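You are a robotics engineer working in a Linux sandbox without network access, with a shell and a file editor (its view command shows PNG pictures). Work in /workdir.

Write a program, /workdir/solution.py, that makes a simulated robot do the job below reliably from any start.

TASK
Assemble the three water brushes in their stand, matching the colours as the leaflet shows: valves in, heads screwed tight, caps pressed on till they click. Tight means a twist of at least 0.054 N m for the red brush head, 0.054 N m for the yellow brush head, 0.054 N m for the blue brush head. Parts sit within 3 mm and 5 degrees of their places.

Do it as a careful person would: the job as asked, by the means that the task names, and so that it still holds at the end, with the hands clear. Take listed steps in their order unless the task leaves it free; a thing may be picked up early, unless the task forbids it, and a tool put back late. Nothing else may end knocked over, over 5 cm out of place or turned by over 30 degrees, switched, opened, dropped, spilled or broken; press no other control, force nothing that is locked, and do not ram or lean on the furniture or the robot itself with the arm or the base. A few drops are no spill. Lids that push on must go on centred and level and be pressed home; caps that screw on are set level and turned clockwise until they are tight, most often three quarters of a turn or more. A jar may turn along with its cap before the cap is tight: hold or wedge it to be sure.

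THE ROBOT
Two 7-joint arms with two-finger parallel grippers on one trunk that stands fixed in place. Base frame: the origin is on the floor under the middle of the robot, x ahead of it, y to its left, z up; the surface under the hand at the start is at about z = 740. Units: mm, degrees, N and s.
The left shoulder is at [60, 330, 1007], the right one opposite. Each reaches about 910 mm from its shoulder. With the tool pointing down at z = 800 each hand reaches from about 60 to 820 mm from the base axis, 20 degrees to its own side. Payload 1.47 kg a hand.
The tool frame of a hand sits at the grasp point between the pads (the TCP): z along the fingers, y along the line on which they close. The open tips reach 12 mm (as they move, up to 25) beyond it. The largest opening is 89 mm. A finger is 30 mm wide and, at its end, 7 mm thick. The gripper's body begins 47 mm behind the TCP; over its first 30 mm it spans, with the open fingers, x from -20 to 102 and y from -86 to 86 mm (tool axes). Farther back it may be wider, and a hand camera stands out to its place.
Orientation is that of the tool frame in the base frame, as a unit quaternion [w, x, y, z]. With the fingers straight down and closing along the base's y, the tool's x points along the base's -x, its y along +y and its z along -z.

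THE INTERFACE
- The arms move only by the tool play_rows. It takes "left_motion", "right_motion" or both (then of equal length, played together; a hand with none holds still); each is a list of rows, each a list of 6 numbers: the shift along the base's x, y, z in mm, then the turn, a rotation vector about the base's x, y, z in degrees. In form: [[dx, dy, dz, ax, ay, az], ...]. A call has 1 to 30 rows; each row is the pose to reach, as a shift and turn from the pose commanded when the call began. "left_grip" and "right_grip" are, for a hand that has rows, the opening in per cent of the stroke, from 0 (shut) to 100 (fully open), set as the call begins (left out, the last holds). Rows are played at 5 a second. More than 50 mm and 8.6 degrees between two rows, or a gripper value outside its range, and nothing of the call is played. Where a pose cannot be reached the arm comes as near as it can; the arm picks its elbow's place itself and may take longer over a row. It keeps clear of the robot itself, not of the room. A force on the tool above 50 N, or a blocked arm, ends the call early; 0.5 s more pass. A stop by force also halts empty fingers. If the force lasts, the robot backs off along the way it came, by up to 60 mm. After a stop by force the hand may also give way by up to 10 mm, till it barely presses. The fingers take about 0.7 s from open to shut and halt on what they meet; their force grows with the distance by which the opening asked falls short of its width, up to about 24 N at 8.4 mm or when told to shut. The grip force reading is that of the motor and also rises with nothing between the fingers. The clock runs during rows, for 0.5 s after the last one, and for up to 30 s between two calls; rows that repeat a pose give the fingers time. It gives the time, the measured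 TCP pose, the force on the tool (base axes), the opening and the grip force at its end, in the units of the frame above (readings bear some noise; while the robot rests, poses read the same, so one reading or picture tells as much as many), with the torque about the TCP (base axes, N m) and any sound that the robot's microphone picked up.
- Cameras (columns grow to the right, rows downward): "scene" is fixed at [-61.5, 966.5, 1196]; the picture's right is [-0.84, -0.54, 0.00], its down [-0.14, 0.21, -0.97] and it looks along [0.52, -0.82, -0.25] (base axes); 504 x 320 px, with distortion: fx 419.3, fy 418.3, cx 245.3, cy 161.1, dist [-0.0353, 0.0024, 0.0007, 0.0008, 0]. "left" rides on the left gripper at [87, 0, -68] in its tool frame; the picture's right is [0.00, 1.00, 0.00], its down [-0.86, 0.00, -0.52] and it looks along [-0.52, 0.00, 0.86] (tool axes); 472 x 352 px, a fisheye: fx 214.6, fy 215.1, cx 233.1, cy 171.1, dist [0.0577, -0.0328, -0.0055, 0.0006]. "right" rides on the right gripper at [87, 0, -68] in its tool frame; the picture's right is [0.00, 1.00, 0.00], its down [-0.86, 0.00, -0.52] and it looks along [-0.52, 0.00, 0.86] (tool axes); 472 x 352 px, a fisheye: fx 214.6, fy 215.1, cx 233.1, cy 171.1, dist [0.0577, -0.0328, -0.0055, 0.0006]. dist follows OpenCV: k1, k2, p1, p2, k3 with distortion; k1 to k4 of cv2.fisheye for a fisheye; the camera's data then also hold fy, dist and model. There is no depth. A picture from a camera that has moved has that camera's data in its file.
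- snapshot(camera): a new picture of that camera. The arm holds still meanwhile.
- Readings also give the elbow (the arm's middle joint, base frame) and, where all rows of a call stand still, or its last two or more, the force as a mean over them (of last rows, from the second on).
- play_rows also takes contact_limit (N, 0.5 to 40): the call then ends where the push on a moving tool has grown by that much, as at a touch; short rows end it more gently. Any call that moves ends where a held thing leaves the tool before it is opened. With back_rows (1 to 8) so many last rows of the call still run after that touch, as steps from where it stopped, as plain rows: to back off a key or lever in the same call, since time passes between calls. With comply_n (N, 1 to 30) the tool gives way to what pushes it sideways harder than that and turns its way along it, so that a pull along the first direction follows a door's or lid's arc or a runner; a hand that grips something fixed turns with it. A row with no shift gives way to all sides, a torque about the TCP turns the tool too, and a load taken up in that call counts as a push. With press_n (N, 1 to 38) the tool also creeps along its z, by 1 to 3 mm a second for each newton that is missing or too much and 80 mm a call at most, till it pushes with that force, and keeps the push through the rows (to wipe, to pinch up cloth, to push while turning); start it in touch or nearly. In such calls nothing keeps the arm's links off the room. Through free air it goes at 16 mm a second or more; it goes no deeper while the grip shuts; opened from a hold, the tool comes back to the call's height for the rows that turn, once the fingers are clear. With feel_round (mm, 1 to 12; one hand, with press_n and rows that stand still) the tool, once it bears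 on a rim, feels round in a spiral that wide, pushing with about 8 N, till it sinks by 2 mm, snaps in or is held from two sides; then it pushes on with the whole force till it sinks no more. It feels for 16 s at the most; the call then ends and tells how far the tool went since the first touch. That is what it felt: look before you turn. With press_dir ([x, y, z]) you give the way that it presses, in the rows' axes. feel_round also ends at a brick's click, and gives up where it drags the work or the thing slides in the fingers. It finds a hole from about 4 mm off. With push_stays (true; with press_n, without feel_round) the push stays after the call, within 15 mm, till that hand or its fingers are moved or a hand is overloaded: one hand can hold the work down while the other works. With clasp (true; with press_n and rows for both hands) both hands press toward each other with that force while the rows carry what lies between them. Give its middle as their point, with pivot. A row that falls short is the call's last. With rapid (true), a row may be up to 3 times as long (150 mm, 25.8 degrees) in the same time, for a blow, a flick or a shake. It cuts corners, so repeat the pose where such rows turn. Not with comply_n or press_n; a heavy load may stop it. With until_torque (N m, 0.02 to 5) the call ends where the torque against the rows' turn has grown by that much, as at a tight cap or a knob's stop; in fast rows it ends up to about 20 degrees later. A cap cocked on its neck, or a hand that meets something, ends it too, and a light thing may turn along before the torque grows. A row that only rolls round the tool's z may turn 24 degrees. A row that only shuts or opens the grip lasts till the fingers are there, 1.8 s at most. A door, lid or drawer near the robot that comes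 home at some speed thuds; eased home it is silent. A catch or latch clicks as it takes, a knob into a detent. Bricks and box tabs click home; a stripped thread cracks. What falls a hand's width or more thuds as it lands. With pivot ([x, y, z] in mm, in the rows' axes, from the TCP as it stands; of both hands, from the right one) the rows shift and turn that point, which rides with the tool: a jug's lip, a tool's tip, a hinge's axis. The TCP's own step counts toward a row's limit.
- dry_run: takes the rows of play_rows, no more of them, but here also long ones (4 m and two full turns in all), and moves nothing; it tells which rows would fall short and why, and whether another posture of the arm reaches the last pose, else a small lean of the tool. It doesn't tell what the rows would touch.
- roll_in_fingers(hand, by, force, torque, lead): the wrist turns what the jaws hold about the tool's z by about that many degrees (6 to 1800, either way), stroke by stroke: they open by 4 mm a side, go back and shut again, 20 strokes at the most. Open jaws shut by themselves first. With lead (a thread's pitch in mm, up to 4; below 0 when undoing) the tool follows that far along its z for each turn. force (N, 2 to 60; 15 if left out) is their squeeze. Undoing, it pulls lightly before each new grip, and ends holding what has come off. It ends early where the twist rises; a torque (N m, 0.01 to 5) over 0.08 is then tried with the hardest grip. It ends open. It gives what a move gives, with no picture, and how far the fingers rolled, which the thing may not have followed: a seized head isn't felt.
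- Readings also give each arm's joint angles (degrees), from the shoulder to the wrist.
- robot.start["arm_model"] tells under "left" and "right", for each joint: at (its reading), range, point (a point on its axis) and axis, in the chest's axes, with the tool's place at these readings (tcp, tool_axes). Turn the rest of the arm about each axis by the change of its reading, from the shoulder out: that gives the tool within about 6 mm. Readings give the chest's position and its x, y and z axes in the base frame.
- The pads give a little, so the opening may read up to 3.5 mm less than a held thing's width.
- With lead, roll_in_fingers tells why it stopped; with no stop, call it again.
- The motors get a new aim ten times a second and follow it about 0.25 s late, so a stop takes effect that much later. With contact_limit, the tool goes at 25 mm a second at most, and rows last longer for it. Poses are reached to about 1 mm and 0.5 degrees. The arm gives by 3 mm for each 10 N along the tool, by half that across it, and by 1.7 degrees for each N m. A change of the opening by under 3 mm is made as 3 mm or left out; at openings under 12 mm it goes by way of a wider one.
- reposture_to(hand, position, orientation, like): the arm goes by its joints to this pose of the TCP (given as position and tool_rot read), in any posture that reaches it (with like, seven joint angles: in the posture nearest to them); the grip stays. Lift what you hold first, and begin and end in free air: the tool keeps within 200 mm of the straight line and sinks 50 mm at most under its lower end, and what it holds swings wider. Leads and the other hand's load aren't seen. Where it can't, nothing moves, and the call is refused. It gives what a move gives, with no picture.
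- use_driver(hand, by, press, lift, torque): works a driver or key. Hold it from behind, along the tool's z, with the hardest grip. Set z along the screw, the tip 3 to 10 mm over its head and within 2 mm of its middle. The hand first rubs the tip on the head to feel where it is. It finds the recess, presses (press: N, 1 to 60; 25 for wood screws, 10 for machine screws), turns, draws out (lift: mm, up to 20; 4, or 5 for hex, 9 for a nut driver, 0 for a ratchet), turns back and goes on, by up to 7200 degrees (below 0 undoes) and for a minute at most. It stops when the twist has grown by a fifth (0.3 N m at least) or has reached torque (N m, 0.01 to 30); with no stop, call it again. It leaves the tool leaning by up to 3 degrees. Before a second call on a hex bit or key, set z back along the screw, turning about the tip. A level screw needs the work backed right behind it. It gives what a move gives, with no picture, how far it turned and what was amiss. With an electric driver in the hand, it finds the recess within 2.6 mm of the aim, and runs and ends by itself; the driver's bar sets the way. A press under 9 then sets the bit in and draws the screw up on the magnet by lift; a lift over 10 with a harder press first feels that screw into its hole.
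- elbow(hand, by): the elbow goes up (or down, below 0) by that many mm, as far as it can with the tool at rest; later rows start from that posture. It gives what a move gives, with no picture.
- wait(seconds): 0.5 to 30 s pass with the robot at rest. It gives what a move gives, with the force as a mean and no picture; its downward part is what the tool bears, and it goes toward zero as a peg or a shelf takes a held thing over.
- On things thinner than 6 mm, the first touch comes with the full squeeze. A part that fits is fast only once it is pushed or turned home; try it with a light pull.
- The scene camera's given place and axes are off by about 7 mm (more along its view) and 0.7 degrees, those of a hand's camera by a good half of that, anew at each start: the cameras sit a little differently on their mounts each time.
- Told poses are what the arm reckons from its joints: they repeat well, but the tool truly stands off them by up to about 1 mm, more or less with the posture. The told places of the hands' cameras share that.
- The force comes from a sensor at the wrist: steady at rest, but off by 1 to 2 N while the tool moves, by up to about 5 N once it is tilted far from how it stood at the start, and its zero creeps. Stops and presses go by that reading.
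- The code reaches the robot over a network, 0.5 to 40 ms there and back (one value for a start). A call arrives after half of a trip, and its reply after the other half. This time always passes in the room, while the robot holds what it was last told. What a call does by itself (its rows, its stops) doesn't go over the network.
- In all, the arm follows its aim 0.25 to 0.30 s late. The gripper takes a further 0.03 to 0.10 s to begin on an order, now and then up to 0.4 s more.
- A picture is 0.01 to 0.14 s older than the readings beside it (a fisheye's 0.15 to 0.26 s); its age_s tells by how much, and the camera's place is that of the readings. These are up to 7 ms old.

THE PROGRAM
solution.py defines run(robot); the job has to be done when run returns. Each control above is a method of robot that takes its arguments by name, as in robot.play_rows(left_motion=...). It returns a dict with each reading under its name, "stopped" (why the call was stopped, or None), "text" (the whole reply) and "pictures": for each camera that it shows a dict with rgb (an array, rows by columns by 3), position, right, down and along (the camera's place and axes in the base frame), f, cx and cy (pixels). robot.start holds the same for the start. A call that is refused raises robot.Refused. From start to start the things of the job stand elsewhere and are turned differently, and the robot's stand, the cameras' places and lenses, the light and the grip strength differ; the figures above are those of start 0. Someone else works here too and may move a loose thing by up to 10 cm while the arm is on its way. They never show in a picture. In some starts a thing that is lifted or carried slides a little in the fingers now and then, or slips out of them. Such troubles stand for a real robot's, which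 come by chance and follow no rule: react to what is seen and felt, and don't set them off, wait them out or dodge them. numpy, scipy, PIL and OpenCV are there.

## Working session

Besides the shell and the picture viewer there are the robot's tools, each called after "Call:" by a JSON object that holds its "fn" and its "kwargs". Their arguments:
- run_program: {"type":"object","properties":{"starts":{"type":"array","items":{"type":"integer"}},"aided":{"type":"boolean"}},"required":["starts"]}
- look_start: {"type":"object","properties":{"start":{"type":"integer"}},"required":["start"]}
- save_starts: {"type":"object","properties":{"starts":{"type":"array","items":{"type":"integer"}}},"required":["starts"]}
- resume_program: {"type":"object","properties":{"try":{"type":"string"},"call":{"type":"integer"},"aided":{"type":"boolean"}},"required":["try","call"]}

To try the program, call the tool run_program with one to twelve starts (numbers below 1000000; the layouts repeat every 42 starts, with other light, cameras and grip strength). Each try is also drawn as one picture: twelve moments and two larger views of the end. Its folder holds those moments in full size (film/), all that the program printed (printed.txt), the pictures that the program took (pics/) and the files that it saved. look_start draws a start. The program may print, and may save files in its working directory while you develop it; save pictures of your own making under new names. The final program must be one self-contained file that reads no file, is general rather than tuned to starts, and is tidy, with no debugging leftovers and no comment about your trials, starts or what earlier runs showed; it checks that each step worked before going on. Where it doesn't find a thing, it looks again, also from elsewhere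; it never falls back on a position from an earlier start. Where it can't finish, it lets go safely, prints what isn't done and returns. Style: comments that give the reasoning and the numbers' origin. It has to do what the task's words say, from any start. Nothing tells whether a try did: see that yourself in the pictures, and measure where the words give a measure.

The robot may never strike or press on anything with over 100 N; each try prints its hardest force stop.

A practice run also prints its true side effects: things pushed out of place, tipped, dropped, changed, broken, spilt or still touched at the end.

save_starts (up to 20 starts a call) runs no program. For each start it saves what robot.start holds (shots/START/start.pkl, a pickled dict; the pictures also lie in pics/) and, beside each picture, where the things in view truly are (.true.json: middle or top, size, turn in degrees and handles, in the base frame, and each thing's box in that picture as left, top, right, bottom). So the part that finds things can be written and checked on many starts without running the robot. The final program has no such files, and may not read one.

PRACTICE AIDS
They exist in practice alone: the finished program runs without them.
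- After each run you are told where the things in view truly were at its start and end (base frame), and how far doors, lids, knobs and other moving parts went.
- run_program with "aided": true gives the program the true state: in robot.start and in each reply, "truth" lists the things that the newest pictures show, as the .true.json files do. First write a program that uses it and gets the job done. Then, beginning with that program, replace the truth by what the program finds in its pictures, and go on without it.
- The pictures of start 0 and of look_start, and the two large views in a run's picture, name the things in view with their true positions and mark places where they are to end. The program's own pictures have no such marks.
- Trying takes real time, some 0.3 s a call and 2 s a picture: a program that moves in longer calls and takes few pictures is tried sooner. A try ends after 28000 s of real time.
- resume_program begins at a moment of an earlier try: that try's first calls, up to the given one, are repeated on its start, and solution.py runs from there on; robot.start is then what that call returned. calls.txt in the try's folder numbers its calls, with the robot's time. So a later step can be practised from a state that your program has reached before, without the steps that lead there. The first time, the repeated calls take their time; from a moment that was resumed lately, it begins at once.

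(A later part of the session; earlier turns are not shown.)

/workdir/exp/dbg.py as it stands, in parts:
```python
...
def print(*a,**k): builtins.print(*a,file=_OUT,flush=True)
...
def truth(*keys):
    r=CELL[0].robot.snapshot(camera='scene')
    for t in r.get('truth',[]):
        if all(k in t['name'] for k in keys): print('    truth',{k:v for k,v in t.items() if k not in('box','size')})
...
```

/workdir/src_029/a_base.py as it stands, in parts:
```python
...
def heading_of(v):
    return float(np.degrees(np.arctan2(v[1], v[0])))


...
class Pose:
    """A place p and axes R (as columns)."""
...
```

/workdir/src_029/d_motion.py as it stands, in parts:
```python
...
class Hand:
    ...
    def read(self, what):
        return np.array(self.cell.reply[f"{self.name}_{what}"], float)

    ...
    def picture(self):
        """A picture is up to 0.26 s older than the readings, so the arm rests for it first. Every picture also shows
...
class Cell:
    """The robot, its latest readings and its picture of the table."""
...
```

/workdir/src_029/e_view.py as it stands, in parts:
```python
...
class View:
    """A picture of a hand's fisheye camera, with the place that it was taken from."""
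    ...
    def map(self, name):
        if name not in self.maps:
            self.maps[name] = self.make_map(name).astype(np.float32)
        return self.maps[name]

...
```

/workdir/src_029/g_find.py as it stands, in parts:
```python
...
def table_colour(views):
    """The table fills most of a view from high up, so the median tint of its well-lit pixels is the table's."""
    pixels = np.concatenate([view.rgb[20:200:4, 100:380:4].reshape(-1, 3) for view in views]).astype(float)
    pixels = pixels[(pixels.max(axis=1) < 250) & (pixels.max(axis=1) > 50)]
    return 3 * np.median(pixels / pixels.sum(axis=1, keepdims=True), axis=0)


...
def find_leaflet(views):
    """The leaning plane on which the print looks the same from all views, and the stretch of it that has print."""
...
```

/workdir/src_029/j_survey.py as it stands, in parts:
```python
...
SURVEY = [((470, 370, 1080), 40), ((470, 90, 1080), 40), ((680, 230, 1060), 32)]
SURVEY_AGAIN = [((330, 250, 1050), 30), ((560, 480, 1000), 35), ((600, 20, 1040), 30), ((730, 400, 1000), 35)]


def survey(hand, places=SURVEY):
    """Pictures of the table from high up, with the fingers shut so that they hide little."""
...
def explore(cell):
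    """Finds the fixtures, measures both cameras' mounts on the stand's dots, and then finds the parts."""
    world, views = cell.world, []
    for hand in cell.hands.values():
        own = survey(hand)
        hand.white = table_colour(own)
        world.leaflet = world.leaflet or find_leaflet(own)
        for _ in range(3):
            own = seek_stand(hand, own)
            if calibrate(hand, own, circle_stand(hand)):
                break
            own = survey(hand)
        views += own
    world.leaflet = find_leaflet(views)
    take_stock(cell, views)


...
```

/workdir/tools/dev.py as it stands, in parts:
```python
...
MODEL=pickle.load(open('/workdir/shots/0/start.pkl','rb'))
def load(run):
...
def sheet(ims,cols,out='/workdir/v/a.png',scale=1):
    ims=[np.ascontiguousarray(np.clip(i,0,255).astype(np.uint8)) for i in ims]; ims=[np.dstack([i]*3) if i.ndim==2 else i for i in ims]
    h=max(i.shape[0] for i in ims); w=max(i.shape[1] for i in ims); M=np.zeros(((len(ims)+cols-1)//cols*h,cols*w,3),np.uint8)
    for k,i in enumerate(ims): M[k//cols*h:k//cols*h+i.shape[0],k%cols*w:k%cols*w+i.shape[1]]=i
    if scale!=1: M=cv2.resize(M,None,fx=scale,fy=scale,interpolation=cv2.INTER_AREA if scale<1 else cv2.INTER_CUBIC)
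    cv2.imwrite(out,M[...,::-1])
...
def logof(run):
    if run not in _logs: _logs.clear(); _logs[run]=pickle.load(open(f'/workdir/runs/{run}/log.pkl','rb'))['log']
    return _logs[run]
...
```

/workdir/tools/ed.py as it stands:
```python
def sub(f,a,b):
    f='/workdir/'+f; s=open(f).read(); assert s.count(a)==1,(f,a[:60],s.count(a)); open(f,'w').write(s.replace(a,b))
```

```bash
cd /workdir && export OMP_NUM_THREADS=1; cat > exp/r2.py <<'E'
exec(open('/workdir/tools/dev.py').read())
import os
os.makedirs('/workdir/sv',exist_ok=True)
out=[]
for d in sorted(glob.glob('/workdir/runs/0[2-3]*_start*/log.pkl')):
    run=d.split('/')[-2]
    if int(run[:3])<22: continue
    try: D=pickle.load(open(d,'rb'))
    except Exception as e: print(run,e); continue
    L=D['log']; t=[t for t in D['truth'] if 'leaflet' in t['name']]
    first=[e for e in L if e['world']['leaflet'] is not None]
    if not first: continue
    mid=lambda e:Pose(*e['world']['leaflet'])([0,148.5,0])
    a,b=mid(first[0]),mid(L[-1])
    k=next((i for i,e in enumerate(L) if e['tag'] not in('survey','calib')),len(L)-1)
    pickle.dump(dict(log=L[:k+1],truth=D['truth']),open(f'/workdir/sv/{run}.pkl','wb'))
    if t:
        c=np.array(t[0]['centre']); ea,eb=a-c,b-c
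        flag='  <<<' if max(np.abs(ea).max(),np.abs(eb).max())>20 else ''
        out.append(c)
        if flag: print(run,c,ea.round(),eb.round(),flag)
    else: print(run,'no truth',a.round(),b.round())
out=np.array(out); print(len(out),out.min(0),out.max(0)); print(sorted(set(out[:,0])))
E
python exp/r2.py 2>&1 | tail -50; du -sh sv; df -h . | tail -1
```

```text
025_start27 [909. 118. 873.] [-24.   3.  -0.] [-27.   2.   3.]   <<<
025_start29 [910.  59. 873.] [-28.   3.   2.] [-28.  -1.   3.]   <<<
025_start32 [870. -22. 873.] [-24.   2.  -0.] [-28.   1.   1.]   <<<
025_start33 [859. -69. 873.] [-26.   4.   1.] [-27.   2.   1.]   <<<
025_start34 [857.  65. 873.] [-26.   1.   1.] [-28.  -1.   2.]   <<<
025_start36 [909. -28. 873.] [-35.   2.  -0.] [-27.   2.   3.]   <<<
025_start37 [920.  63. 873.] [-28.   2.  -0.] [-28.  -1.   2.]   <<<
025_start38 [865.  10. 873.] [-22.  -3.  -1.] [-28.  -1.   3.]   <<<
025_start40 [864. -90. 873.] [-30.  34.  -1.] [-28.   1.   2.]   <<<
025_start6 [981.  39. 873.] [-158.  -54.   -1.] [-27.   1.   3.]   <<<
025_start9 [923.  49. 873.] [-30.  -6.  -3.] [-28.  -1.   3.]   <<<
026_start126 [875. -50. 873.] [-36.  -2.  -1.] [-27.   1.   2.]   <<<
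026_start127 [878.  -6. 873.] [-20.  -0.  -0.] [-27.   0.   2.]   <<<
026_start128 [878.  30. 873.] [-30.  -2.  -1.] [-28.  -1.   2.]   <<<
026_start129 [874. -45. 873.] [-26.  -0.   2.] [-27.  -1.   3.]   <<<
026_start130 [875.  50. 873.] [-26.   7.   2.] [-29.  -0.   2.]   <<<
026_start131 [929. -24. 873.] [-38.   3.  -1.] [-26.   1.   2.]   <<<
026_start133 [ 849. -214.  873.] [-29. 154.  -0.] [-26.  -1.   1.]   <<<
026_start134 [876.  31. 873.] [-28.   3.   2.] [-27.  -0.   2.]   <<<
026_start136 [926.  49. 873.] [-32.   8.   0.] [-26.  -1.   2.]   <<<
026_start137 [871.  -7. 873.] [-30.   4.  -0.] [-28.   0.   2.]   <<<
026_start139 [ 871. -114.  873.] [-29.  51.   0.] [-28.   2.   2.]   <<<
026_start83 [868. -18. 873.] [-30.   2.   1.] [-27.   2.   2.]   <<<
027_start138 [875.   0. 873.] [-24.   1.   1.] [-27.   0.   2.]   <<<
027_start140 [875. 100. 873.] [-32.  -3.  -3.] [-28.  -0.   3.]   <<<
027_start141 [869. -11. 873.] [-23.  -0.   3.] [-28.   0.   3.]   <<<
027_start142 [859.   2. 873.] [-29.   2.   2.] [-28.   2.   3.]   <<<
027_start143 [907.  24. 873.] [-23.   1.   1.] [-27.  -0.   3.]   <<<
027_start144 [872. -68. 873.] [-31.   9.  -1.] [-28.   1.   2.]   <<<
027_start145 [878. -53. 873.] [-20.   5.   1.] [-27.   1.   2.]   <<<
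027_start146 [878.  39. 873.] [-28.  -1.  -1.] [-28.  -1.   3.]   <<<
027_start147 [876.  47. 873.] [-27.   6.  -2.] [-27.  -0.   2.]   <<<
027_start148 [875.   0. 873.] [-30.  -2.  -1.] [-28.   1.   3.]   <<<
027_start149 [ 858. -102.  873.] [-34.  41.  -1.] [-27.  -0.   3.]   <<<
027_start151 [869.  12. 873.] [-21.   3.   2.] [-28.   1.   2.]   <<<
028_start152 [876.  29. 873.] [-28.  -0.  -1.] [-26.   0.   2.]   <<<
028_start153 [909. 118. 873.] [-28.  -0.   3.] [-27.   0.   2.]   <<<
028_start154 [875.   0. 873.] [-24.   2.   2.] [-28.   1.   2.]   <<<
028_start155 [910.  59. 873.] [-27.  -5.  -3.] [-28.  -1.   3.]   <<<
028_start156 [871.  -2. 873.] [-26.   3.   2.] [-28.  -0.   3.]   <<<
028_start157 [876.  48. 873.] [-28.   5.   2.] [-27.  -1.   3.]   <<<
028_start158 [870. -22. 873.] [-28.   3.  -3.] [-26.  -0.   2.]   <<<
028_start159 [859. -69. 873.] [-33.  12.  -0.] [-28.   1.   2.]   <<<
028_start160 [857.  65. 873.] [-24.   6.  -3.] [-27.  -1.   2.]   <<<
028_start161 [924.   2. 873.] [-35.  -4.   2.] [-28.  -1.   3.]   <<<
028_start162 [909. -28. 873.] [-28.   1.   1.] [-27.   1.   2.]   <<<
028_start163 [920.  63. 873.] [-32.  -5.  -1.] [-26.  -0.   3.]   <<<
030_start174 [981.  39. 873.] [-152.   24.   -1.] [-142.  -60.   -1.]   <<<
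73 [ 849. -214.  873.] [981. 118. 873.]
[np.float64(849.0), np.float64(857.0), np.float64(858.0), np.float64(859.0), np.float64(864.0), np.float64(865.0), np.float64(868.0), np.float64(869.0), np.float64(870.0), np.float64(871.0), np.float64(872.0), np.float64(874.0), np.float64(875.0), np.float64(876.0), np.float64(878.0), np.float64(907.0), np.float64(909.0), np.float64(910.0), np.float64(920.0), np.float64(923.0), np.float64(924.0), np.float64(926.0), np.float64(929.0), np.float64(981.0)]
558M	sv
/dev/vda        252G   12G   70G  15% /
```

```bash
cd /workdir && export OMP_NUM_THREADS=1; cat > exp/r3.py <<'E'
exec(open('/workdir/tools/dev.py').read())
def views_of(run):
    D=pickle.load(open(f'/workdir/sv/{run}.pkl','rb')); L=D['log']; c=Cell(types.SimpleNamespace(start=MODEL)); V=[]
    for e in L:
        if e['tag']=='survey':
            c.reply=e['read']; V.append(View(e['pic'],c.hands[e['cam']])); V[-1].cam=e['cam']
    mounts={}
    for n,h in c.hands.items():
        h.white=table_colour([v for v in V if v.cam==n][:3]); mounts[n]=Pose(*[e for e in L if e['cam']==n][-1]['mount'])
    t=[t for t in D['truth'] if 'leaflet' in t['name']]
    return c,V,mounts,t and t[0],L
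if __name__=='__main__':
    c,V,mounts,t,L=views_of('030_start174'); print(len(V),t,[(e['cam'],e['tag']) for e in L])
    sheet([v.map('rgb') for v in V],3,scale=0.9)
E
python exp/r3.py; sed -n 1,26p runs/030_start174/trace.txt | cut -c1-150
```

```text
9 {'name': 'water brush leaflet', 'centre': [981.0, 39.0, 873.0], 'size': [420.0, 193.0, 265.0], 'yaw': -90.0, 'tilt': 0, 'foot_top_z': [740.0, 1005.0]} [('left', 'survey'), ('left', 'survey'), ('left', 'survey'), ('left', 'calib'), ('left', 'calib'), ('left', 'calib'), ('left', 'calib'), ('left', 'survey'), ('left', 'survey'), ('left', 'survey'), ('left', 'calib'), ('left', 'calib'), ('left', 'calib'), ('left', 'calib'), ('right', 'survey'), ('right', 'survey'), ('right', 'survey'), ('right', 'calib'), ('right', 'calib'), ('right', 'calib'), ('right', 'calib'), ('left', 'examine')]
  pic 0 survey t=10.2
  pic 1 survey t=13.3
  pic 2 survey t=17.5
  pic 3 calib t=25.6
  pic 4 calib t=31.7
  pic 5 calib t=36.0
  pic 6 calib t=40.4
   calib left False [-3.26  2.93 -2.84]
  pic 7 survey t=55.5
  pic 8 survey t=60.0
  pic 9 survey t=63.0
  pic 10 calib t=68.3
  pic 11 calib t=73.4
  pic 12 calib t=77.7
  pic 13 calib t=82.0
   calib left True [-2.56  1.78 -3.85]
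  pic 14 survey t=95.7
  pic 15 survey t=99.1
  pic 16 survey t=102.2
  pic 17 calib t=106.2
  pic 18 calib t=111.6
  pic 19 calib t=115.9
  pic 20 calib t=120.2
   calib right True [ 1.25 -7.78 -1.24]
STOCK 120.2 stand [595.  75. 776.] boards 2 clutter 1 ['red cap [ 734. -121.  756.]', 'blue barrel [691. 283. 768.]', 'blue head [ 722. -173.  756.]',
EXAMINE yellow barrel left t=154.4 [712. 341. 769.]
```

View /workdir/v/a.png

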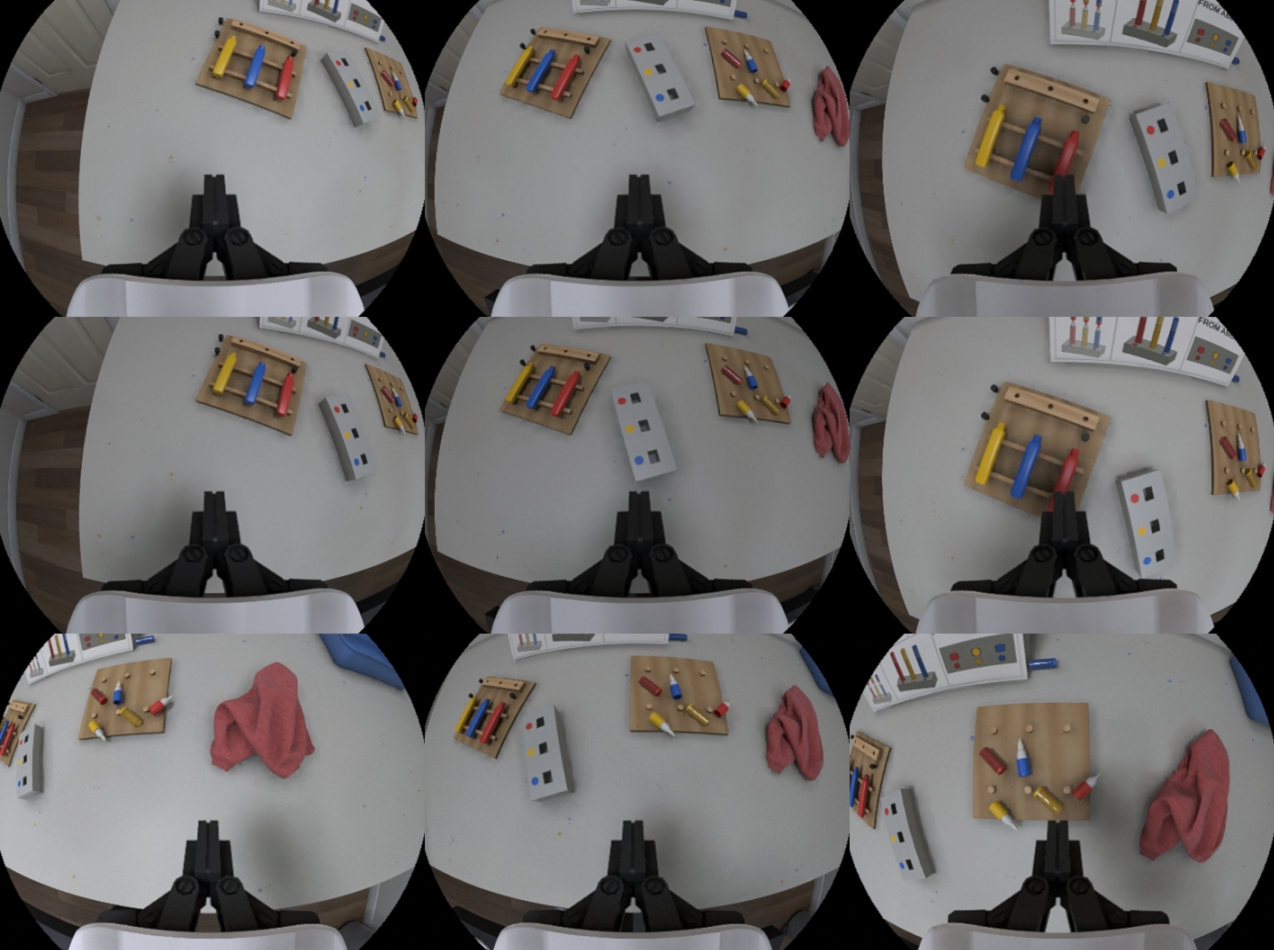

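```bash
cd /workdir && export OMP_NUM_THREADS=1; for f in a_base b_world c_arm; do printf '\n\n' >> src/$f.py; done; python - <<'E'
exec(open('tools/ed.py').read())
sub('src/j_survey.py','''((730, 400, 1000), 35)]
''','''((730, 400, 1000), 35)]
AHEAD = [((450, 300, 1070), 72), ((480, 60, 1070), 72)]   # those see only the leaflet's foot, and these all of it
''')
sub('src/j_survey.py','''    world, views = cell.world, []
    for hand in cell.hands.values():
        own = survey(hand)
        hand.white = table_colour(own)
        world.leaflet = world.leaflet or find_leaflet(own)
''','''    world, views, ahead = cell.world, [], []
    for hand in cell.hands.values():
        ahead += survey(hand, AHEAD)
        own = survey(hand)
        hand.white = table_colour(own)
        world.leaflet = world.leaflet or find_leaflet(own + ahead)
''')
sub('src/j_survey.py','''    world.leaflet = find_leaflet(views)
''','''    world.leaflet = find_leaflet(views + ahead)
''')
E
cat > exp/only_explore.py <<'E'


def assemble(cell):
    cell.hands['left'].picture(); truth('leaflet')
E
./build.sh exp/only_explore.py exp/dbg.py
```

```text
2326 solution.py
```

Call:
{"fn": "run_program", "kwargs": {"starts": [174,6,48,90,133,139,149,153,131,40,165,173], "aided": true}}

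```text
start 174: the program ran to its end; ended at 129 s after 71 calls; force stops 0; side effects: none; picture: runs/031_start174/film.png
truly, at the start (base frame, mm): water brush stand middle [675.0, 48.0, 758.0], turned -160.0 degrees; red water brush barrel middle [669.0, 225.0, 768.0], turned -110.0 degrees; flow valve middle [829.0, 348.0, 751.0], turned 138.0 degrees; yellow water brush barrel middle [712.0, 341.0, 768.0], turned -110.0 degrees; flow valve middle [775.0, 357.0, 760.0], turned 97.0 degrees; blue water brush barrel middle [690.0, 283.0, 768.0], turned -110.0 degrees; flow valve middle [736.0, 191.0, 760.0], turned 171.0 degrees; red brush head middle [694.0, -276.0, 759.0], turned -41.0 degrees; red brush cap middle [732.0, -121.0, 759.0], turned -45.0 degrees; yellow brush head middle [640.0, -143.0, 759.0], turned -53.0 degrees; yellow brush cap middle [668.0, -212.0, 759.0], turned -41.0 degrees; blue brush head middle [738.0, -170.0, 759.0], turned -66.0 degrees; blue brush cap middle [917.0, -199.0, 750.0], turned 4.0 degrees; water brush parts board middle [717.0, 273.0, 751.0], turned -110.0 degrees; water brush parts board middle [735.0, -180.0, 748.0], turned -90.0 degrees
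truly, at the end (base frame, mm): water brush stand middle [675.0, 48.0, 758.0], turned -160.0 degrees; red water brush barrel middle [669.0, 225.0, 768.0], turned -110.0 degrees; flow valve middle [829.0, 348.0, 751.0], turned 138.0 degrees; yellow water brush barrel middle [712.0, 341.0, 768.0], turned -110.0 degrees; flow valve middle [775.0, 357.0, 760.0], turned 97.0 degrees; blue water brush barrel middle [690.0, 283.0, 768.0], turned -110.0 degrees; flow valve middle [736.0, 191.0, 760.0], turned 171.0 degrees; red brush head middle [694.0, -276.0, 759.0], turned -41.0 degrees; red brush cap middle [732.0, -121.0, 759.0], turned -45.0 degrees; yellow brush head middle [640.0, -143.0, 759.0], turned -53.0 degrees; yellow brush cap middle [668.0, -212.0, 759.0], turned -41.0 degrees; blue brush head middle [738.0, -170.0, 759.0], turned -66.0 degrees; blue brush cap middle [917.0, -199.0, 750.0], turned 4.0 degrees; red painting shirt middle [662.0, -487.0, 762.0], its own corners (two of the hem, then the upper outer ends) [[642.0, -529.0, 741.0], [677.0, -494.0, 762.0], [596.0, -571.0, 743.0], [737.0, -519.0, 741.0]], the middle of its top edge [584.0, -387.0, 744.0], 24% lying open
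0 fast; clock 128.7 real 338 cpu 40

start 6: the program ran to its end; ended at 130 s after 70 calls; force stops 0; side effects: none; picture: runs/031_start6/film.png
truly, at the start (base frame, mm): water brush stand middle [675.0, 47.0, 758.0], turned -160.0 degrees; red water brush barrel middle [669.0, 225.0, 768.0], turned -110.0 degrees; yellow water brush barrel middle [712.0, 341.0, 768.0], turned -110.0 degrees; blue water brush barrel middle [690.0, 283.0, 768.0], turned -110.0 degrees; flow valve middle [736.0, 191.0, 760.0], turned 171.0 degrees; red brush head middle [693.0, -276.0, 759.0], turned -41.0 degrees; red brush cap middle [732.0, -121.0, 759.0], turned -45.0 degrees; yellow brush head middle [640.0, -143.0, 759.0], turned -53.0 degrees; yellow brush cap middle [667.0, -213.0, 759.0], turned -41.0 degrees; blue brush head middle [738.0, -170.0, 759.0], turned -66.0 degrees; blue brush cap middle [917.0, -199.0, 750.0], turned 4.0 degrees; water brush parts board middle [717.0, 273.0, 751.0], turned -110.0 degrees
truly, at the end (base frame, mm): water brush stand middle [675.0, 47.0, 758.0], turned -160.0 degrees; red water brush barrel middle [669.0, 225.0, 768.0], turned -110.0 degrees; flow valve middle [829.0, 347.0, 751.0], turned 138.0 degrees; yellow water brush barrel middle [712.0, 341.0, 768.0], turned -110.0 degrees; flow valve middle [775.0, 357.0, 760.0], turned 97.0 degrees; blue water brush barrel middle [690.0, 283.0, 768.0], turned -110.0 degrees; flow valve middle [736.0, 191.0, 760.0], turned 171.0 degrees; red brush head middle [693.0, -276.0, 759.0], turned -41.0 degrees; red brush cap middle [732.0, -121.0, 759.0], turned -45.0 degrees; yellow brush head middle [640.0, -143.0, 759.0], turned -53.0 degrees; yellow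 brush cap middle [667.0, -213.0, 759.0], turned -41.0 degrees; blue brush head middle [738.0, -170.0, 759.0], turned -66.0 degrees; blue brush cap middle [917.0, -199.0, 750.0], turned 4.0 degrees; red painting shirt middle [662.0, -487.0, 762.0], its own corners (two of the hem, then the upper outer ends) [[642.0, -529.0, 741.0], [676.0, -494.0, 762.0], [595.0, -571.0, 743.0], [736.0, -519.0, 741.0]], the middle of its top edge [584.0, -387.0, 744.0], 24% lying open
0 fast; clock 130.2 real 319 cpu 43

start 48: the program ran to its end; ended at 131 s after 73 calls; force stops 0; side effects: none; picture: runs/031_start48/film.png
truly, at the start (base frame, mm): water brush stand middle [675.0, 48.0, 758.0], turned -160.0 degrees; red water brush barrel middle [669.0, 225.0, 768.0], turned -110.0 degrees; yellow water brush barrel middle [712.0, 341.0, 768.0], turned -110.0 degrees; blue water brush barrel middle [690.0, 283.0, 768.0], turned -110.0 degrees; flow valve middle [736.0, 191.0, 760.0], turned 171.0 degrees; red brush head middle [694.0, -276.0, 759.0], turned -41.0 degrees; red brush cap middle [732.0, -121.0, 759.0], turned -45.0 degrees; yellow brush head middle [640.0, -143.0, 759.0], turned -53.0 degrees; yellow brush cap middle [668.0, -212.0, 759.0], turned -41.0 degrees; blue brush head middle [738.0, -170.0, 759.0], turned -66.0 degrees; blue brush cap middle [917.0, -199.0, 750.0], turned 4.0 degrees; water brush parts board middle [735.0, -180.0, 748.0], turned -90.0 degrees
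truly, at the end (base frame, mm): water brush stand middle [675.0, 48.0, 758.0], turned -160.0 degrees; red water brush barrel middle [669.0, 225.0, 768.0], turned -110.0 degrees; flow valve middle [829.0, 348.0, 751.0], turned 138.0 degrees; yellow water brush barrel middle [712.0, 341.0, 768.0], turned -110.0 degrees; flow valve middle [775.0, 357.0, 760.0], turned 97.0 degrees; blue water brush barrel middle [690.0, 283.0, 768.0], turned -110.0 degrees; flow valve middle [736.0, 191.0, 760.0], turned 171.0 degrees; red brush head middle [694.0, -276.0, 759.0], turned -41.0 degrees; red brush cap middle [732.0, -121.0, 759.0], turned -45.0 degrees; yellow brush head middle [640.0, -143.0, 759.0], turned -53.0 degrees; yellow brush cap middle [668.0, -212.0, 759.0], turned -41.0 degrees; blue brush head middle [738.0, -170.0, 759.0], turned -66.0 degrees; blue brush cap middle [917.0, -199.0, 750.0], turned 4.0 degrees; red painting shirt middle [662.0, -487.0, 762.0], its own corners (two of the hem, then the upper outer ends) [[642.0, -529.0, 741.0], [677.0, -494.0, 762.0], [596.0, -571.0, 743.0], [737.0, -519.0, 741.0]], the middle of its top edge [584.0, -387.0, 744.0], 24% lying open
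0 fast; clock 130.8 real 326 cpu 44

start 90: the program ran to its end; ended at 122 s after 68 calls; force stops 0; side effects: none; picture: runs/031_start90/film.png
truly, at the start (base frame, mm): water brush stand middle [675.0, 47.0, 758.0], turned -160.0 degrees; red water brush barrel middle [669.0, 225.0, 768.0], turned -110.0 degrees; yellow water brush barrel middle [712.0, 341.0, 768.0], turned -110.0 degrees; flow valve middle [775.0, 357.0, 760.0], turned 97.0 degrees; blue water brush barrel middle [690.0, 283.0, 768.0], turned -110.0 degrees; flow valve middle [736.0, 191.0, 760.0], turned 171.0 degrees; red brush head middle [693.0, -276.0, 759.0], turned -41.0 degrees; red brush cap middle [732.0, -121.0, 759.0], turned -45.0 degrees; yellow brush head middle [640.0, -143.0, 759.0], turned -53.0 degrees; yellow brush cap middle [667.0, -213.0, 759.0], turned -41.0 degrees; blue brush head middle [738.0, -170.0, 759.0], turned -66.0 degrees; blue brush cap middle [917.0, -199.0, 750.0], turned 4.0 degrees; red painting shirt middle [662.0, -487.0, 762.0], its own corners (two of the hem, then the upper outer ends) [[642.0, -529.0, 741.0], [676.0, -494.0, 762.0], [595.0, -571.0, 743.0], [736.0, -519.0, 741.0]], the middle of its top edge [584.0, -387.0, 744.0], 24% lying open
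truly, at the end (base frame, mm): water brush stand middle [675.0, 47.0, 758.0], turned -160.0 degrees; red water brush barrel middle [669.0, 225.0, 768.0], turned -110.0 degrees; flow valve middle [829.0, 347.0, 751.0], turned 138.0 degrees; yellow water brush barrel middle [712.0, 341.0, 768.0], turned -110.0 degrees; flow valve middle [775.0, 357.0, 760.0], turned 97.0 degrees; blue water brush barrel middle [690.0, 283.0, 768.0], turned -110.0 degrees; flow valve middle [736.0, 191.0, 760.0], turned 171.0 degrees; red brush head middle [693.0, -276.0, 759.0], turned -41.0 degrees; red brush cap middle [732.0, -121.0, 759.0], turned -45.0 degrees; yellow brush head middle [640.0, -143.0, 759.0], turned -53.0 degrees; yellow brush cap middle [667.0, -213.0, 759.0], turned -41.0 degrees; blue brush head middle [738.0, -170.0, 759.0], turned -66.0 degrees; blue brush cap middle [917.0, -199.0, 750.0], turned 4.0 degrees; red painting shirt middle [662.0, -487.0, 762.0], its own corners (two of the hem, then the upper outer ends) [[642.0, -529.0, 741.0], [676.0, -494.0, 762.0], [595.0, -571.0, 743.0], [736.0, -519.0, 741.0]], the middle of its top edge [584.0, -387.0, 744.0], 24% lying open
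0 fast; clock 122.0 real 313 cpu 39

start 133: the program ran to its end; ended at 127 s after 73 calls; force stops 0; side effects: none; picture: runs/031_start133/film.png
truly, at the start (base frame, mm): water brush stand middle [529.0, -107.0, 758.0], turned 100.0 degrees; red water brush barrel middle [591.0, 68.0, 768.0], turned -90.0 degrees; flow valve middle [676.0, 123.0, 760.0], turned -89.0 degrees; yellow water brush barrel middle [591.0, 192.0, 768.0], turned -90.0 degrees; blue water brush barrel middle [591.0, 130.0, 768.0], turned -90.0 degrees; flow valve middle [729.0, 113.0, 751.0], turned 40.0 degrees; red brush head middle [450.0, -350.0, 750.0], turned -172.0 degrees; red brush cap middle [619.0, -426.0, 759.0], turned 77.0 degrees; yellow brush head middle [646.0, -289.0, 759.0], turned 16.0 degrees; yellow brush cap middle [645.0, -364.0, 759.0], turned -103.0 degrees; blue brush head middle [730.0, -326.0, 759.0], turned -10.0 degrees; blue brush cap middle [457.0, -239.0, 750.0], turned 177.0 degrees; water brush parts board middle [635.0, -330.0, 748.0], turned -90.0 degrees
truly, at the end (base frame, mm): water brush stand middle [529.0, -107.0, 758.0], turned 100.0 degrees; red water brush barrel middle [591.0, 68.0, 768.0], turned -90.0 degrees; flow valve middle [676.0, 123.0, 760.0], turned -89.0 degrees; yellow water brush barrel middle [591.0, 192.0, 768.0], turned -90.0 degrees; flow valve middle [604.0, 225.0, 760.0], turned 145.0 degrees; blue water brush barrel middle [591.0, 130.0, 768.0], turned -90.0 degrees; flow valve middle [729.0, 113.0, 751.0], turned 40.0 degrees; red brush head middle [450.0, -350.0, 750.0], turned -172.0 degrees; red brush cap middle [619.0, -426.0, 759.0], turned 77.0 degrees; yellow brush head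 middle [646.0, -289.0, 759.0], turned 16.0 degrees; yellow brush cap middle [645.0, -364.0, 759.0], turned -103.0 degrees; blue brush head middle [730.0, -326.0, 759.0], turned -10.0 degrees; blue brush cap middle [457.0, -239.0, 750.0], turned 177.0 degrees; red painting shirt middle [562.0, -637.0, 762.0], its own corners (two of the hem, then the upper outer ends) [[542.0, -679.0, 741.0], [577.0, -644.0, 762.0], [496.0, -721.0, 743.0], [637.0, -669.0, 741.0]], the middle of its top edge [484.0, -537.0, 744.0], 24% lying open; water brush parts board middle [635.0, -330.0, 748.0], turned -90.0 degrees
0 fast; clock 126.8 real 335 cpu 39

start 139: the program ran to its end; ended at 128 s after 71 calls; force stops 0; side effects: none; picture: runs/031_start139/film.png
truly, at the start (base frame, mm): water brush stand middle [608.0, -126.0, 758.0], turned 178.0 degrees; red water brush barrel middle [610.0, 58.0, 768.0], turned -88.0 degrees; flow valve middle [702.0, 211.0, 760.0], turned 16.0 degrees; yellow water brush barrel middle [606.0, 182.0, 768.0], turned -88.0 degrees; flow valve middle [614.0, 148.0, 755.0], turned 91.0 degrees; blue water brush barrel middle [608.0, 120.0, 768.0], turned -88.0 degrees; flow valve middle [655.0, 108.0, 755.0], turned 101.0 degrees; red brush head middle [637.0, -334.0, 758.0], turned -140.0 degrees; red brush cap middle [631.0, -489.0, 750.0], turned -126.0 degrees; yellow brush head middle [615.0, -268.0, 758.0], turned -29.0 degrees; yellow brush cap middle [566.0, -338.0, 759.0], turned 8.0 degrees; blue brush head middle [544.0, -253.0, 758.0], turned -53.0 degrees; blue brush cap middle [726.0, -271.0, 759.0], turned 13.0 degrees; water brush parts board middle [637.0, 121.0, 751.0], turned -88.0 degrees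; water brush parts board middle [631.0, -329.0, 748.0], turned -89.0 degrees
truly, at the end (base frame, mm): water brush stand middle [608.0, -126.0, 758.0], turned 178.0 degrees; red water brush barrel middle [610.0, 58.0, 768.0], turned -88.0 degrees; flow valve middle [702.0, 211.0, 760.0], turned 16.0 degrees; yellow water brush barrel middle [606.0, 182.0, 768.0], turned -88.0 degrees; flow valve middle [614.0, 148.0, 755.0], turned 91.0 degrees; blue water brush barrel middle [608.0, 120.0, 768.0], turned -88.0 degrees; flow valve middle [655.0, 108.0, 755.0], turned 101.0 degrees; red brush head middle [637.0, -334.0, 758.0], turned -140.0 degrees; red brush cap middle [631.0, -489.0, 750.0], turned -126.0 degrees; yellow brush head middle [615.0, -268.0, 758.0], turned -29.0 degrees; yellow brush cap middle [566.0, -338.0, 759.0], turned 8.0 degrees; blue brush head middle [544.0, -253.0, 758.0], turned -53.0 degrees; blue brush cap middle [726.0, -271.0, 759.0], turned 13.0 degrees; red painting shirt middle [562.0, -637.0, 762.0], its own corners (two of the hem, then the upper outer ends) [[542.0, -679.0, 741.0], [577.0, -644.0, 762.0], [496.0, -721.0, 743.0], [637.0, -669.0, 741.0]], the middle of its top edge [484.0, -537.0, 744.0], 24% lying open; water brush parts board middle [631.0, -329.0, 748.0], turned -89.0 degrees
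0 fast; clock 127.7 real 333 cpu 44

start 149: the program ran to its end; ended at 135 s after 72 calls; force stops 0; side effects: none; picture: runs/031_start149/film.png
truly, at the start (base frame, mm): water brush stand middle [554.0, -51.0, 758.0], turned 0.0 degrees; red water brush barrel middle [606.0, 168.0, 768.0], turned -90.0 degrees; flow valve middle [612.0, 261.0, 760.0], turned -56.0 degrees; yellow water brush barrel middle [606.0, 292.0, 768.0], turned -90.0 degrees; blue water brush barrel middle [606.0, 230.0, 768.0], turned -90.0 degrees; flow valve middle [715.0, 70.0, 746.0], turned 52.0 degrees; red brush head middle [694.0, -274.0, 759.0], turned 2.0 degrees; red brush cap middle [626.0, -316.0, 759.0], turned -53.0 degrees; yellow brush head middle [623.0, -159.0, 759.0], turned 180.0 degrees; yellow brush cap middle [724.0, -152.0, 759.0], turned -2.0 degrees; blue brush head middle [583.0, -191.0, 759.0], turned 138.0 degrees; blue brush cap middle [591.0, -267.0, 759.0], turned -129.0 degrees; water brush parts board middle [635.0, -230.0, 748.0], turned -90.0 degrees; water brush parts board middle [635.0, 230.0, 751.0], turned -90.0 degrees
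truly, at the end (base frame, mm): water brush stand middle [554.0, -51.0, 758.0], turned 0.0 degrees; red water brush barrel middle [606.0, 168.0, 768.0], turned -90.0 degrees; flow valve middle [612.0, 261.0, 760.0], turned -56.0 degrees; yellow water brush barrel middle [606.0, 292.0, 768.0], turned -90.0 degrees; flow valve middle [740.0, 219.0, 751.0], turned -45.0 degrees; blue water brush barrel middle [606.0, 230.0, 768.0], turned -90.0 degrees; flow valve middle [715.0, 70.0, 746.0], turned 52.0 degrees; red brush head middle [694.0, -274.0, 759.0], turned 2.0 degrees; red brush cap middle [626.0, -316.0, 759.0], turned -53.0 degrees; yellow brush head middle [623.0, -159.0, 759.0], turned 180.0 degrees; yellow brush cap middle [724.0, -152.0, 759.0], turned -2.0 degrees; blue brush head middle [583.0, -191.0, 759.0], turned 138.0 degrees; blue brush cap middle [591.0, -267.0, 759.0], turned -129.0 degrees; red painting shirt middle [562.0, -537.0, 762.0], its own corners (two of the hem, then the upper outer ends) [[542.0, -579.0, 741.0], [577.0, -544.0, 762.0], [496.0, -621.0, 743.0], [637.0, -569.0, 741.0]], the middle of its top edge [484.0, -437.0, 744.0], 24% lying open
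0 fast; clock 134.8 real 330 cpu 45

start 153: the program ran to its end; ended at 123 s after 69 calls; force stops 0; side effects: none; picture: runs/031_start153/film.png
truly, at the start (base frame, mm): water brush stand middle [602.0, 63.0, 758.0], turned -21.0 degrees; red water brush barrel middle [641.0, 211.0, 768.0], turned -92.0 degrees; flow valve middle [711.0, 190.0, 760.0], turned 10.0 degrees; yellow water brush barrel middle [646.0, 335.0, 768.0], turned -92.0 degrees; flow valve middle [773.0, 296.0, 760.0], turned -173.0 degrees; blue water brush barrel middle [644.0, 273.0, 768.0], turned -92.0 degrees; flow valve middle [672.0, 178.0, 760.0], turned 100.0 degrees; red brush head middle [617.0, -222.0, 759.0], turned -63.0 degrees; red brush cap middle [670.0, -214.0, 759.0], turned -97.0 degrees; yellow brush head middle [773.0, -255.0, 758.0], turned 122.0 degrees; yellow brush cap middle [741.0, -266.0, 759.0], turned 101.0 degrees; blue brush head middle [779.0, -159.0, 759.0], turned 123.0 degrees; blue brush cap middle [693.0, -261.0, 759.0], turned 138.0 degrees; red painting shirt middle [612.0, -487.0, 762.0], its own corners (two of the hem, then the upper outer ends) [[592.0, -529.0, 741.0], [627.0, -494.0, 762.0], [546.0, -571.0, 743.0], [687.0, -519.0, 741.0]], the middle of its top edge [534.0, -387.0, 744.0], 24% lying open
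truly, at the end (base frame, mm): water brush stand middle [602.0, 63.0, 758.0], turned -21.0 degrees; red water brush barrel middle [641.0, 211.0, 768.0], turned -92.0 degrees; flow valve middle [711.0, 190.0, 760.0], turned 10.0 degrees; yellow water brush barrel middle [646.0, 335.0, 768.0], turned -92.0 degrees; flow valve middle [773.0, 296.0, 760.0], turned -173.0 degrees; blue water brush barrel middle [644.0, 273.0, 768.0], turned -92.0 degrees; flow valve middle [672.0, 178.0, 760.0], turned 100.0 degrees; red brush head middle [617.0, -222.0, 759.0], turned -63.0 degrees; red brush cap middle [670.0, -214.0, 759.0], turned -97.0 degrees; yellow brush head middle [773.0, -255.0, 758.0], turned 122.0 degrees; yellow brush cap middle [741.0, -266.0, 759.0], turned 101.0 degrees; blue brush head middle [779.0, -159.0, 759.0], turned 123.0 degrees; blue brush cap middle [693.0, -261.0, 759.0], turned 138.0 degrees; red painting shirt middle [612.0, -487.0, 762.0], its own corners (two of the hem, then the upper outer ends) [[592.0, -529.0, 741.0], [627.0, -494.0, 762.0], [546.0, -571.0, 743.0], [687.0, -519.0, 741.0]], the middle of its top edge [534.0, -387.0, 744.0], 24% lying open
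0 fast; clock 123.2 real 296 cpu 44

start 131: the program ran to its end; ended at 129 s after 70 calls; force stops 0; side effects: none; picture: runs/031_start131/film.png
truly, at the start (base frame, mm): water brush stand middle [646.0, 93.0, 758.0], turned -179.0 degrees; red water brush barrel middle [664.0, 212.0, 768.0], turned -89.0 degrees; flow valve middle [844.0, 206.0, 746.0], turned -33.0 degrees; yellow water brush barrel middle [663.0, 336.0, 768.0], turned -89.0 degrees; flow valve middle [632.0, 372.0, 760.0], turned -102.0 degrees; blue water brush barrel middle [663.0, 274.0, 768.0], turned -89.0 degrees; flow valve middle [665.0, 178.0, 760.0], turned -61.0 degrees; red brush head middle [717.0, -119.0, 758.0], turned -26.0 degrees; red brush cap middle [687.0, -71.0, 756.0], turned 31.0 degrees; yellow brush head middle [639.0, -56.0, 750.0], turned 60.0 degrees; yellow brush cap middle [815.0, -205.0, 750.0], turned -7.0 degrees; blue brush head middle [568.0, -123.0, 752.0], turned 142.0 degrees; blue brush cap middle [696.0, -172.0, 759.0], turned -32.0 degrees; water brush parts board middle [692.0, 275.0, 751.0], turned -89.0 degrees
truly, at the end (base frame, mm): water brush stand middle [646.0, 93.0, 758.0], turned -179.0 degrees; red water brush barrel middle [664.0, 212.0, 768.0], turned -89.0 degrees; flow valve middle [844.0, 206.0, 746.0], turned -33.0 degrees; yellow water brush barrel middle [663.0, 336.0, 768.0], turned -89.0 degrees; flow valve middle [632.0, 372.0, 760.0], turned -102.0 degrees; blue water brush barrel middle [663.0, 274.0, 768.0], turned -89.0 degrees; flow valve middle [665.0, 178.0, 760.0], turned -61.0 degrees; red brush head middle [717.0, -119.0, 758.0], turned -26.0 degrees; red brush cap middle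 [687.0, -71.0, 756.0], turned 31.0 degrees; yellow brush head middle [639.0, -56.0, 750.0], turned 60.0 degrees; yellow brush cap middle [815.0, -205.0, 750.0], turned -7.0 degrees; blue brush head middle [568.0, -123.0, 752.0], turned 142.0 degrees; blue brush cap middle [696.0, -172.0, 759.0], turned -32.0 degrees; red painting shirt middle [612.0, -487.0, 762.0], its own corners (two of the hem, then the upper outer ends) [[592.0, -529.0, 741.0], [627.0, -494.0, 762.0], [546.0, -571.0, 743.0], [687.0, -519.0, 741.0]], the middle of its top edge [534.0, -387.0, 744.0], 24% lying open
0 fast; clock 128.7 real 338 cpu 41

start 40: the program ran to its end; ended at 128 s after 72 calls; force stops 0; side effects: none; picture: runs/031_start40/film.png
truly, at the start (base frame, mm): water brush stand middle [590.0, 1.0, 758.0], turned -75.0 degrees; red water brush barrel middle [612.0, 163.0, 768.0], turned -84.0 degrees; flow valve middle [482.0, 259.0, 746.0], turned -84.0 degrees; yellow water brush barrel middle [599.0, 286.0, 768.0], turned -84.0 degrees; flow valve middle [744.0, 201.0, 751.0], turned 8.0 degrees; blue water brush barrel middle [605.0, 225.0, 768.0], turned -84.0 degrees; flow valve middle [738.0, 128.0, 751.0], turned -139.0 degrees; red brush head middle [680.0, -152.0, 758.0], turned -89.0 degrees; red brush cap middle [452.0, -222.0, 750.0], turned -154.0 degrees; yellow brush head middle [580.0, -277.0, 759.0], turned -79.0 degrees; yellow brush cap middle [639.0, -234.0, 759.0], turned 87.0 degrees; blue brush head middle [642.0, -177.0, 758.0], turned 20.0 degrees; blue brush cap middle [556.0, -144.0, 759.0], turned -51.0 degrees; water brush parts board middle [636.0, -236.0, 748.0], turned -89.0 degrees; water brush parts board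 middle [634.0, 227.0, 751.0], turned -84.0 degrees
truly, at the end (base frame, mm): water brush stand middle [590.0, 1.0, 758.0], turned -75.0 degrees; red water brush barrel middle [612.0, 163.0, 768.0], turned -84.0 degrees; flow valve middle [482.0, 259.0, 746.0], turned -84.0 degrees; yellow water brush barrel middle [599.0, 286.0, 768.0], turned -84.0 degrees; flow valve middle [744.0, 201.0, 751.0], turned 8.0 degrees; blue water brush barrel middle [605.0, 225.0, 768.0], turned -84.0 degrees; flow valve middle [738.0, 128.0, 751.0], turned -139.0 degrees; red brush head middle [680.0, -152.0, 758.0], turned -89.0 degrees; red brush cap middle [452.0, -222.0, 750.0], turned -154.0 degrees; yellow brush head middle [580.0, -277.0, 759.0], turned -79.0 degrees; yellow brush cap middle [639.0, -234.0, 759.0], turned 87.0 degrees; blue brush head middle [642.0, -177.0, 758.0], turned 20.0 degrees; blue brush cap middle [556.0, -144.0, 759.0], turned -51.0 degrees; red painting shirt middle [562.0, -537.0, 762.0], its own corners (two of the hem, then the upper outer ends) [[542.0, -579.0, 741.0], [577.0, -544.0, 762.0], [496.0, -621.0, 743.0], [637.0, -569.0, 741.0]], the middle of its top edge [484.0, -437.0, 744.0], 24% lying open
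0 fast; clock 127.6 real 335 cpu 41

start 165: the program ran to its end; ended at 130 s after 70 calls; force stops 0; side effects: none; picture: runs/031_start165/film.png
truly, at the start (base frame, mm): water brush stand middle [640.0, 49.0, 758.0], turned 12.0 degrees; red water brush barrel middle [676.0, 243.0, 768.0], turned -74.0 degrees; flow valve middle [586.0, 279.0, 751.0], turned -97.0 degrees; yellow water brush barrel middle [641.0, 362.0, 768.0], turned -74.0 degrees; flow valve middle [824.0, 384.0, 746.0], turned 107.0 degrees; blue water brush barrel middle [659.0, 303.0, 768.0], turned -74.0 degrees; flow valve middle [699.0, 220.0, 760.0], turned -170.0 degrees; red brush head middle [770.0, -185.0, 758.0], turned -91.0 degrees; red brush cap middle [803.0, -57.0, 750.0], turned 15.0 degrees; yellow brush head middle [754.0, -268.0, 759.0], turned -168.0 degrees; yellow brush cap middle [683.0, -119.0, 759.0], turned -36.0 degrees; blue brush head middle [715.0, -293.0, 752.0], turned 166.0 degrees; blue brush cap middle [593.0, -202.0, 759.0], turned 78.0 degrees; water brush parts board middle [685.0, -180.0, 748.0], turned -90.0 degrees; red painting shirt middle [612.0, -487.0, 762.0], its own corners (two of the hem, then the upper outer ends) [[592.0, -529.0, 741.0], [627.0, -494.0, 762.0], [546.0, -571.0, 743.0], [687.0, -519.0, 741.0]], the middle of its top edge [534.0, -387.0, 744.0], 24% lying open
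truly, at the end (base frame, mm): water brush stand middle [640.0, 49.0, 758.0], turned 12.0 degrees; red water brush barrel middle [676.0, 243.0, 768.0], turned -74.0 degrees; flow valve middle [586.0, 279.0, 751.0], turned -97.0 degrees; yellow water brush barrel middle [641.0, 362.0, 768.0], turned -74.0 degrees; flow valve middle [824.0, 384.0, 746.0], turned 107.0 degrees; blue water brush barrel middle [659.0, 303.0, 768.0], turned -74.0 degrees; flow valve middle [699.0, 220.0, 760.0], turned -170.0 degrees; red brush head middle [770.0, -185.0, 758.0], turned -91.0 degrees; red brush cap middle [803.0, -57.0, 750.0], turned 15.0 degrees; yellow brush head middle [754.0, -268.0, 759.0], turned -168.0 degrees; yellow brush cap middle [683.0, -119.0, 759.0], turned -36.0 degrees; blue brush head middle [715.0, -293.0, 752.0], turned 166.0 degrees; blue brush cap middle [593.0, -202.0, 759.0], turned 78.0 degrees; red painting shirt middle [612.0, -487.0, 762.0], its own corners (two of the hem, then the upper outer ends) [[592.0, -529.0, 741.0], [627.0, -494.0, 762.0], [546.0, -571.0, 743.0], [687.0, -519.0, 741.0]], the middle of its top edge [534.0, -387.0, 744.0], 24% lying open; water brush parts board middle [687.0, 311.0, 751.0], turned -74.0 degrees
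0 fast; clock 129.6 real 324 cpu 43

start 173: the program ran to its end; ended at 123 s after 68 calls; force stops 0; side effects: none; picture: runs/031_start173/film.png
truly, at the start (base frame, mm): water brush stand middle [646.0, 93.0, 758.0], turned -179.0 degrees; red water brush barrel middle [664.0, 212.0, 768.0], turned -89.0 degrees; flow valve middle [844.0, 206.0, 746.0], turned -33.0 degrees; yellow water brush barrel middle [663.0, 336.0, 768.0], turned -89.0 degrees; flow valve middle [632.0, 372.0, 760.0], turned -102.0 degrees; blue water brush barrel middle [663.0, 274.0, 768.0], turned -89.0 degrees; flow valve middle [665.0, 178.0, 760.0], turned -61.0 degrees; red brush head middle [717.0, -119.0, 758.0], turned -26.0 degrees; red brush cap middle [687.0, -71.0, 756.0], turned 31.0 degrees; yellow brush head middle [639.0, -56.0, 750.0], turned 60.0 degrees; yellow brush cap middle [815.0, -205.0, 750.0], turned -7.0 degrees; blue brush head middle [568.0, -123.0, 752.0], turned 142.0 degrees; blue brush cap middle [696.0, -172.0, 759.0], turned -32.0 degrees; red painting shirt middle [612.0, -487.0, 762.0], its own corners (two of the hem, then the upper outer ends) [[592.0, -529.0, 741.0], [627.0, -494.0, 762.0], [546.0, -571.0, 743.0], [687.0, -519.0, 741.0]], the middle of its top edge [534.0, -387.0, 744.0], 24% lying open; water brush parts board middle [692.0, 275.0, 751.0], turned -89.0 degrees
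truly, at the end (base frame, mm): water brush stand middle [646.0, 93.0, 758.0], turned -179.0 degrees; red water brush barrel middle [664.0, 212.0, 768.0], turned -89.0 degrees; flow valve middle [844.0, 206.0, 746.0], turned -33.0 degrees; yellow water brush barrel middle [663.0, 336.0, 768.0], turned -89.0 degrees; flow valve middle [632.0, 372.0, 760.0], turned -102.0 degrees; blue water brush barrel middle [663.0, 274.0, 768.0], turned -89.0 degrees; flow valve middle [665.0, 178.0, 760.0], turned -61.0 degrees; red brush head middle [717.0, -119.0, 758.0], turned -26.0 degrees; red brush cap middle [687.0, -71.0, 756.0], turned 31.0 degrees; yellow brush head middle [639.0, -56.0, 750.0], turned 60.0 degrees; yellow brush cap middle [815.0, -205.0, 750.0], turned -7.0 degrees; blue brush head middle [568.0, -123.0, 752.0], turned 142.0 degrees; blue brush cap middle [696.0, -172.0, 759.0], turned -32.0 degrees; red painting shirt middle [612.0, -487.0, 762.0], its own corners (two of the hem, then the upper outer ends) [[592.0, -529.0, 741.0], [627.0, -494.0, 762.0], [546.0, -571.0, 743.0], [687.0, -519.0, 741.0]], the middle of its top edge [534.0, -387.0, 744.0], 24% lying open
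0 fast; clock 123.4 real 320 cpu 43
```

```bash
cd /workdir && export OMP_NUM_THREADS=1; cat > exp/r4.py <<'E'
exec(open('/workdir/tools/dev.py').read())
for d in sorted(glob.glob('/workdir/runs/031_start*/log.pkl')):
    run=d.split('/')[-2]; D=pickle.load(open(d,'rb'))
    L=D['log']; t=[t for t in D['truth'] if 'leaflet' in t['name']][0]
    first=[e for e in L if e['world']['leaflet'] is not None]
    mid=lambda e:Pose(*e['world']['leaflet'])([0,148.5,0])
    yaw=lambda e:heading_of(e['world']['leaflet'][1][:,0])-t['yaw']
    print(run,t['centre'],(mid(first[0])-t['centre']).round(),round(yaw(first[0]),1),(mid(L[-1])-t['centre']).round(),round(yaw(L[-1]),1),len(L[-1]['world']['loose']),sum(e['tag']=='survey' for e in L))
    pickle.dump(dict(log=L,truth=D['truth']),open(f'/workdir/sv/{run}.pkl','wb'))
L=logof('031_start174'); sheet([e['pic']['rgb'] for e in L if e['tag']=='survey'][:2]+[e['pic']['rgb'] for e in L if e['tag']=='survey' and e['cam']=='right'][:2],2)
E
python exp/r4.py; rm sv/02*.pkl; grep -h -v "pic \|STOCK\|END\|truth\|calib.*True" runs/031_*/trace.txt | head
```

```text
031_start131 [929.0, -24.0, 873.0] [-29.   3.   1.] 0.6 [-26.   1.   2.] 0.2 12 8
031_start133 [849.0, -214.0, 873.0] [-29.   3.   1.] -0.9 [-26.  -2.   3.] -0.6 12 8
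031_start139 [871.0, -114.0, 873.0] [-30.  -2.   1.] -0.2 [-27.   2.   2.] -0.4 12 8
031_start149 [858.0, -102.0, 873.0] [-33.  -2.  -0.] -0.4 [-27.  -0.   2.] 0.2 12 8
031_start153 [909.0, 118.0, 873.0] [-28.   1.   2.] -0.5 [-27.   1.   2.] -0.3 12 8
031_start165 [926.0, 75.0, 873.0] [-28.  -3.   3.] -0.6 [-27.  -1.   2.] -0.6 12 8
031_start173 [929.0, -24.0, 873.0] [-27.  -0.   3.] 0.4 [-28.   0.   3.] 0.3 12 8
031_start174 [981.0, 39.0, 873.0] [-293. -306.   -1.] -9.7 [-24.  -1.   2.] 0.3 12 8
031_start40 [864.0, -90.0, 873.0] [-28.  -3.  -2.] -0.7 [-28.   1.   2.] -0.4 12 8
031_start48 [981.0, 39.0, 873.0] [-254.  -56.   -1.] -9.9 [-27.   1.   3.] 0.3 12 8
031_start6 [981.0, 39.0, 873.0] [-151.  -26.   -1.] -9.0 [-26.   1.   2.] 0.5 12 8
031_start90 [981.0, 39.0, 873.0] [-301. -309.   -1.] -13.4 [-27.  -0.   2.] 0.5 12 8
  snap 0 t=5.3 the left hand can't reach its place
the left hand can't reach its place
  snap 1 t=59.8 the right hand can't reach its place
the right hand can't reach its place
  snap 2 t=82.0 the right hand can't reach its place
  snap 3 t=82.0 the right hand can't reach its place
  snap 4 t=82.0 the right hand can't reach its place
  snap 5 t=82.0 the right hand can't reach its place
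  snap 6 t=91.6 the right hand can't reach its place
  snap 7 t=91.6 the right hand can't reach its place
```

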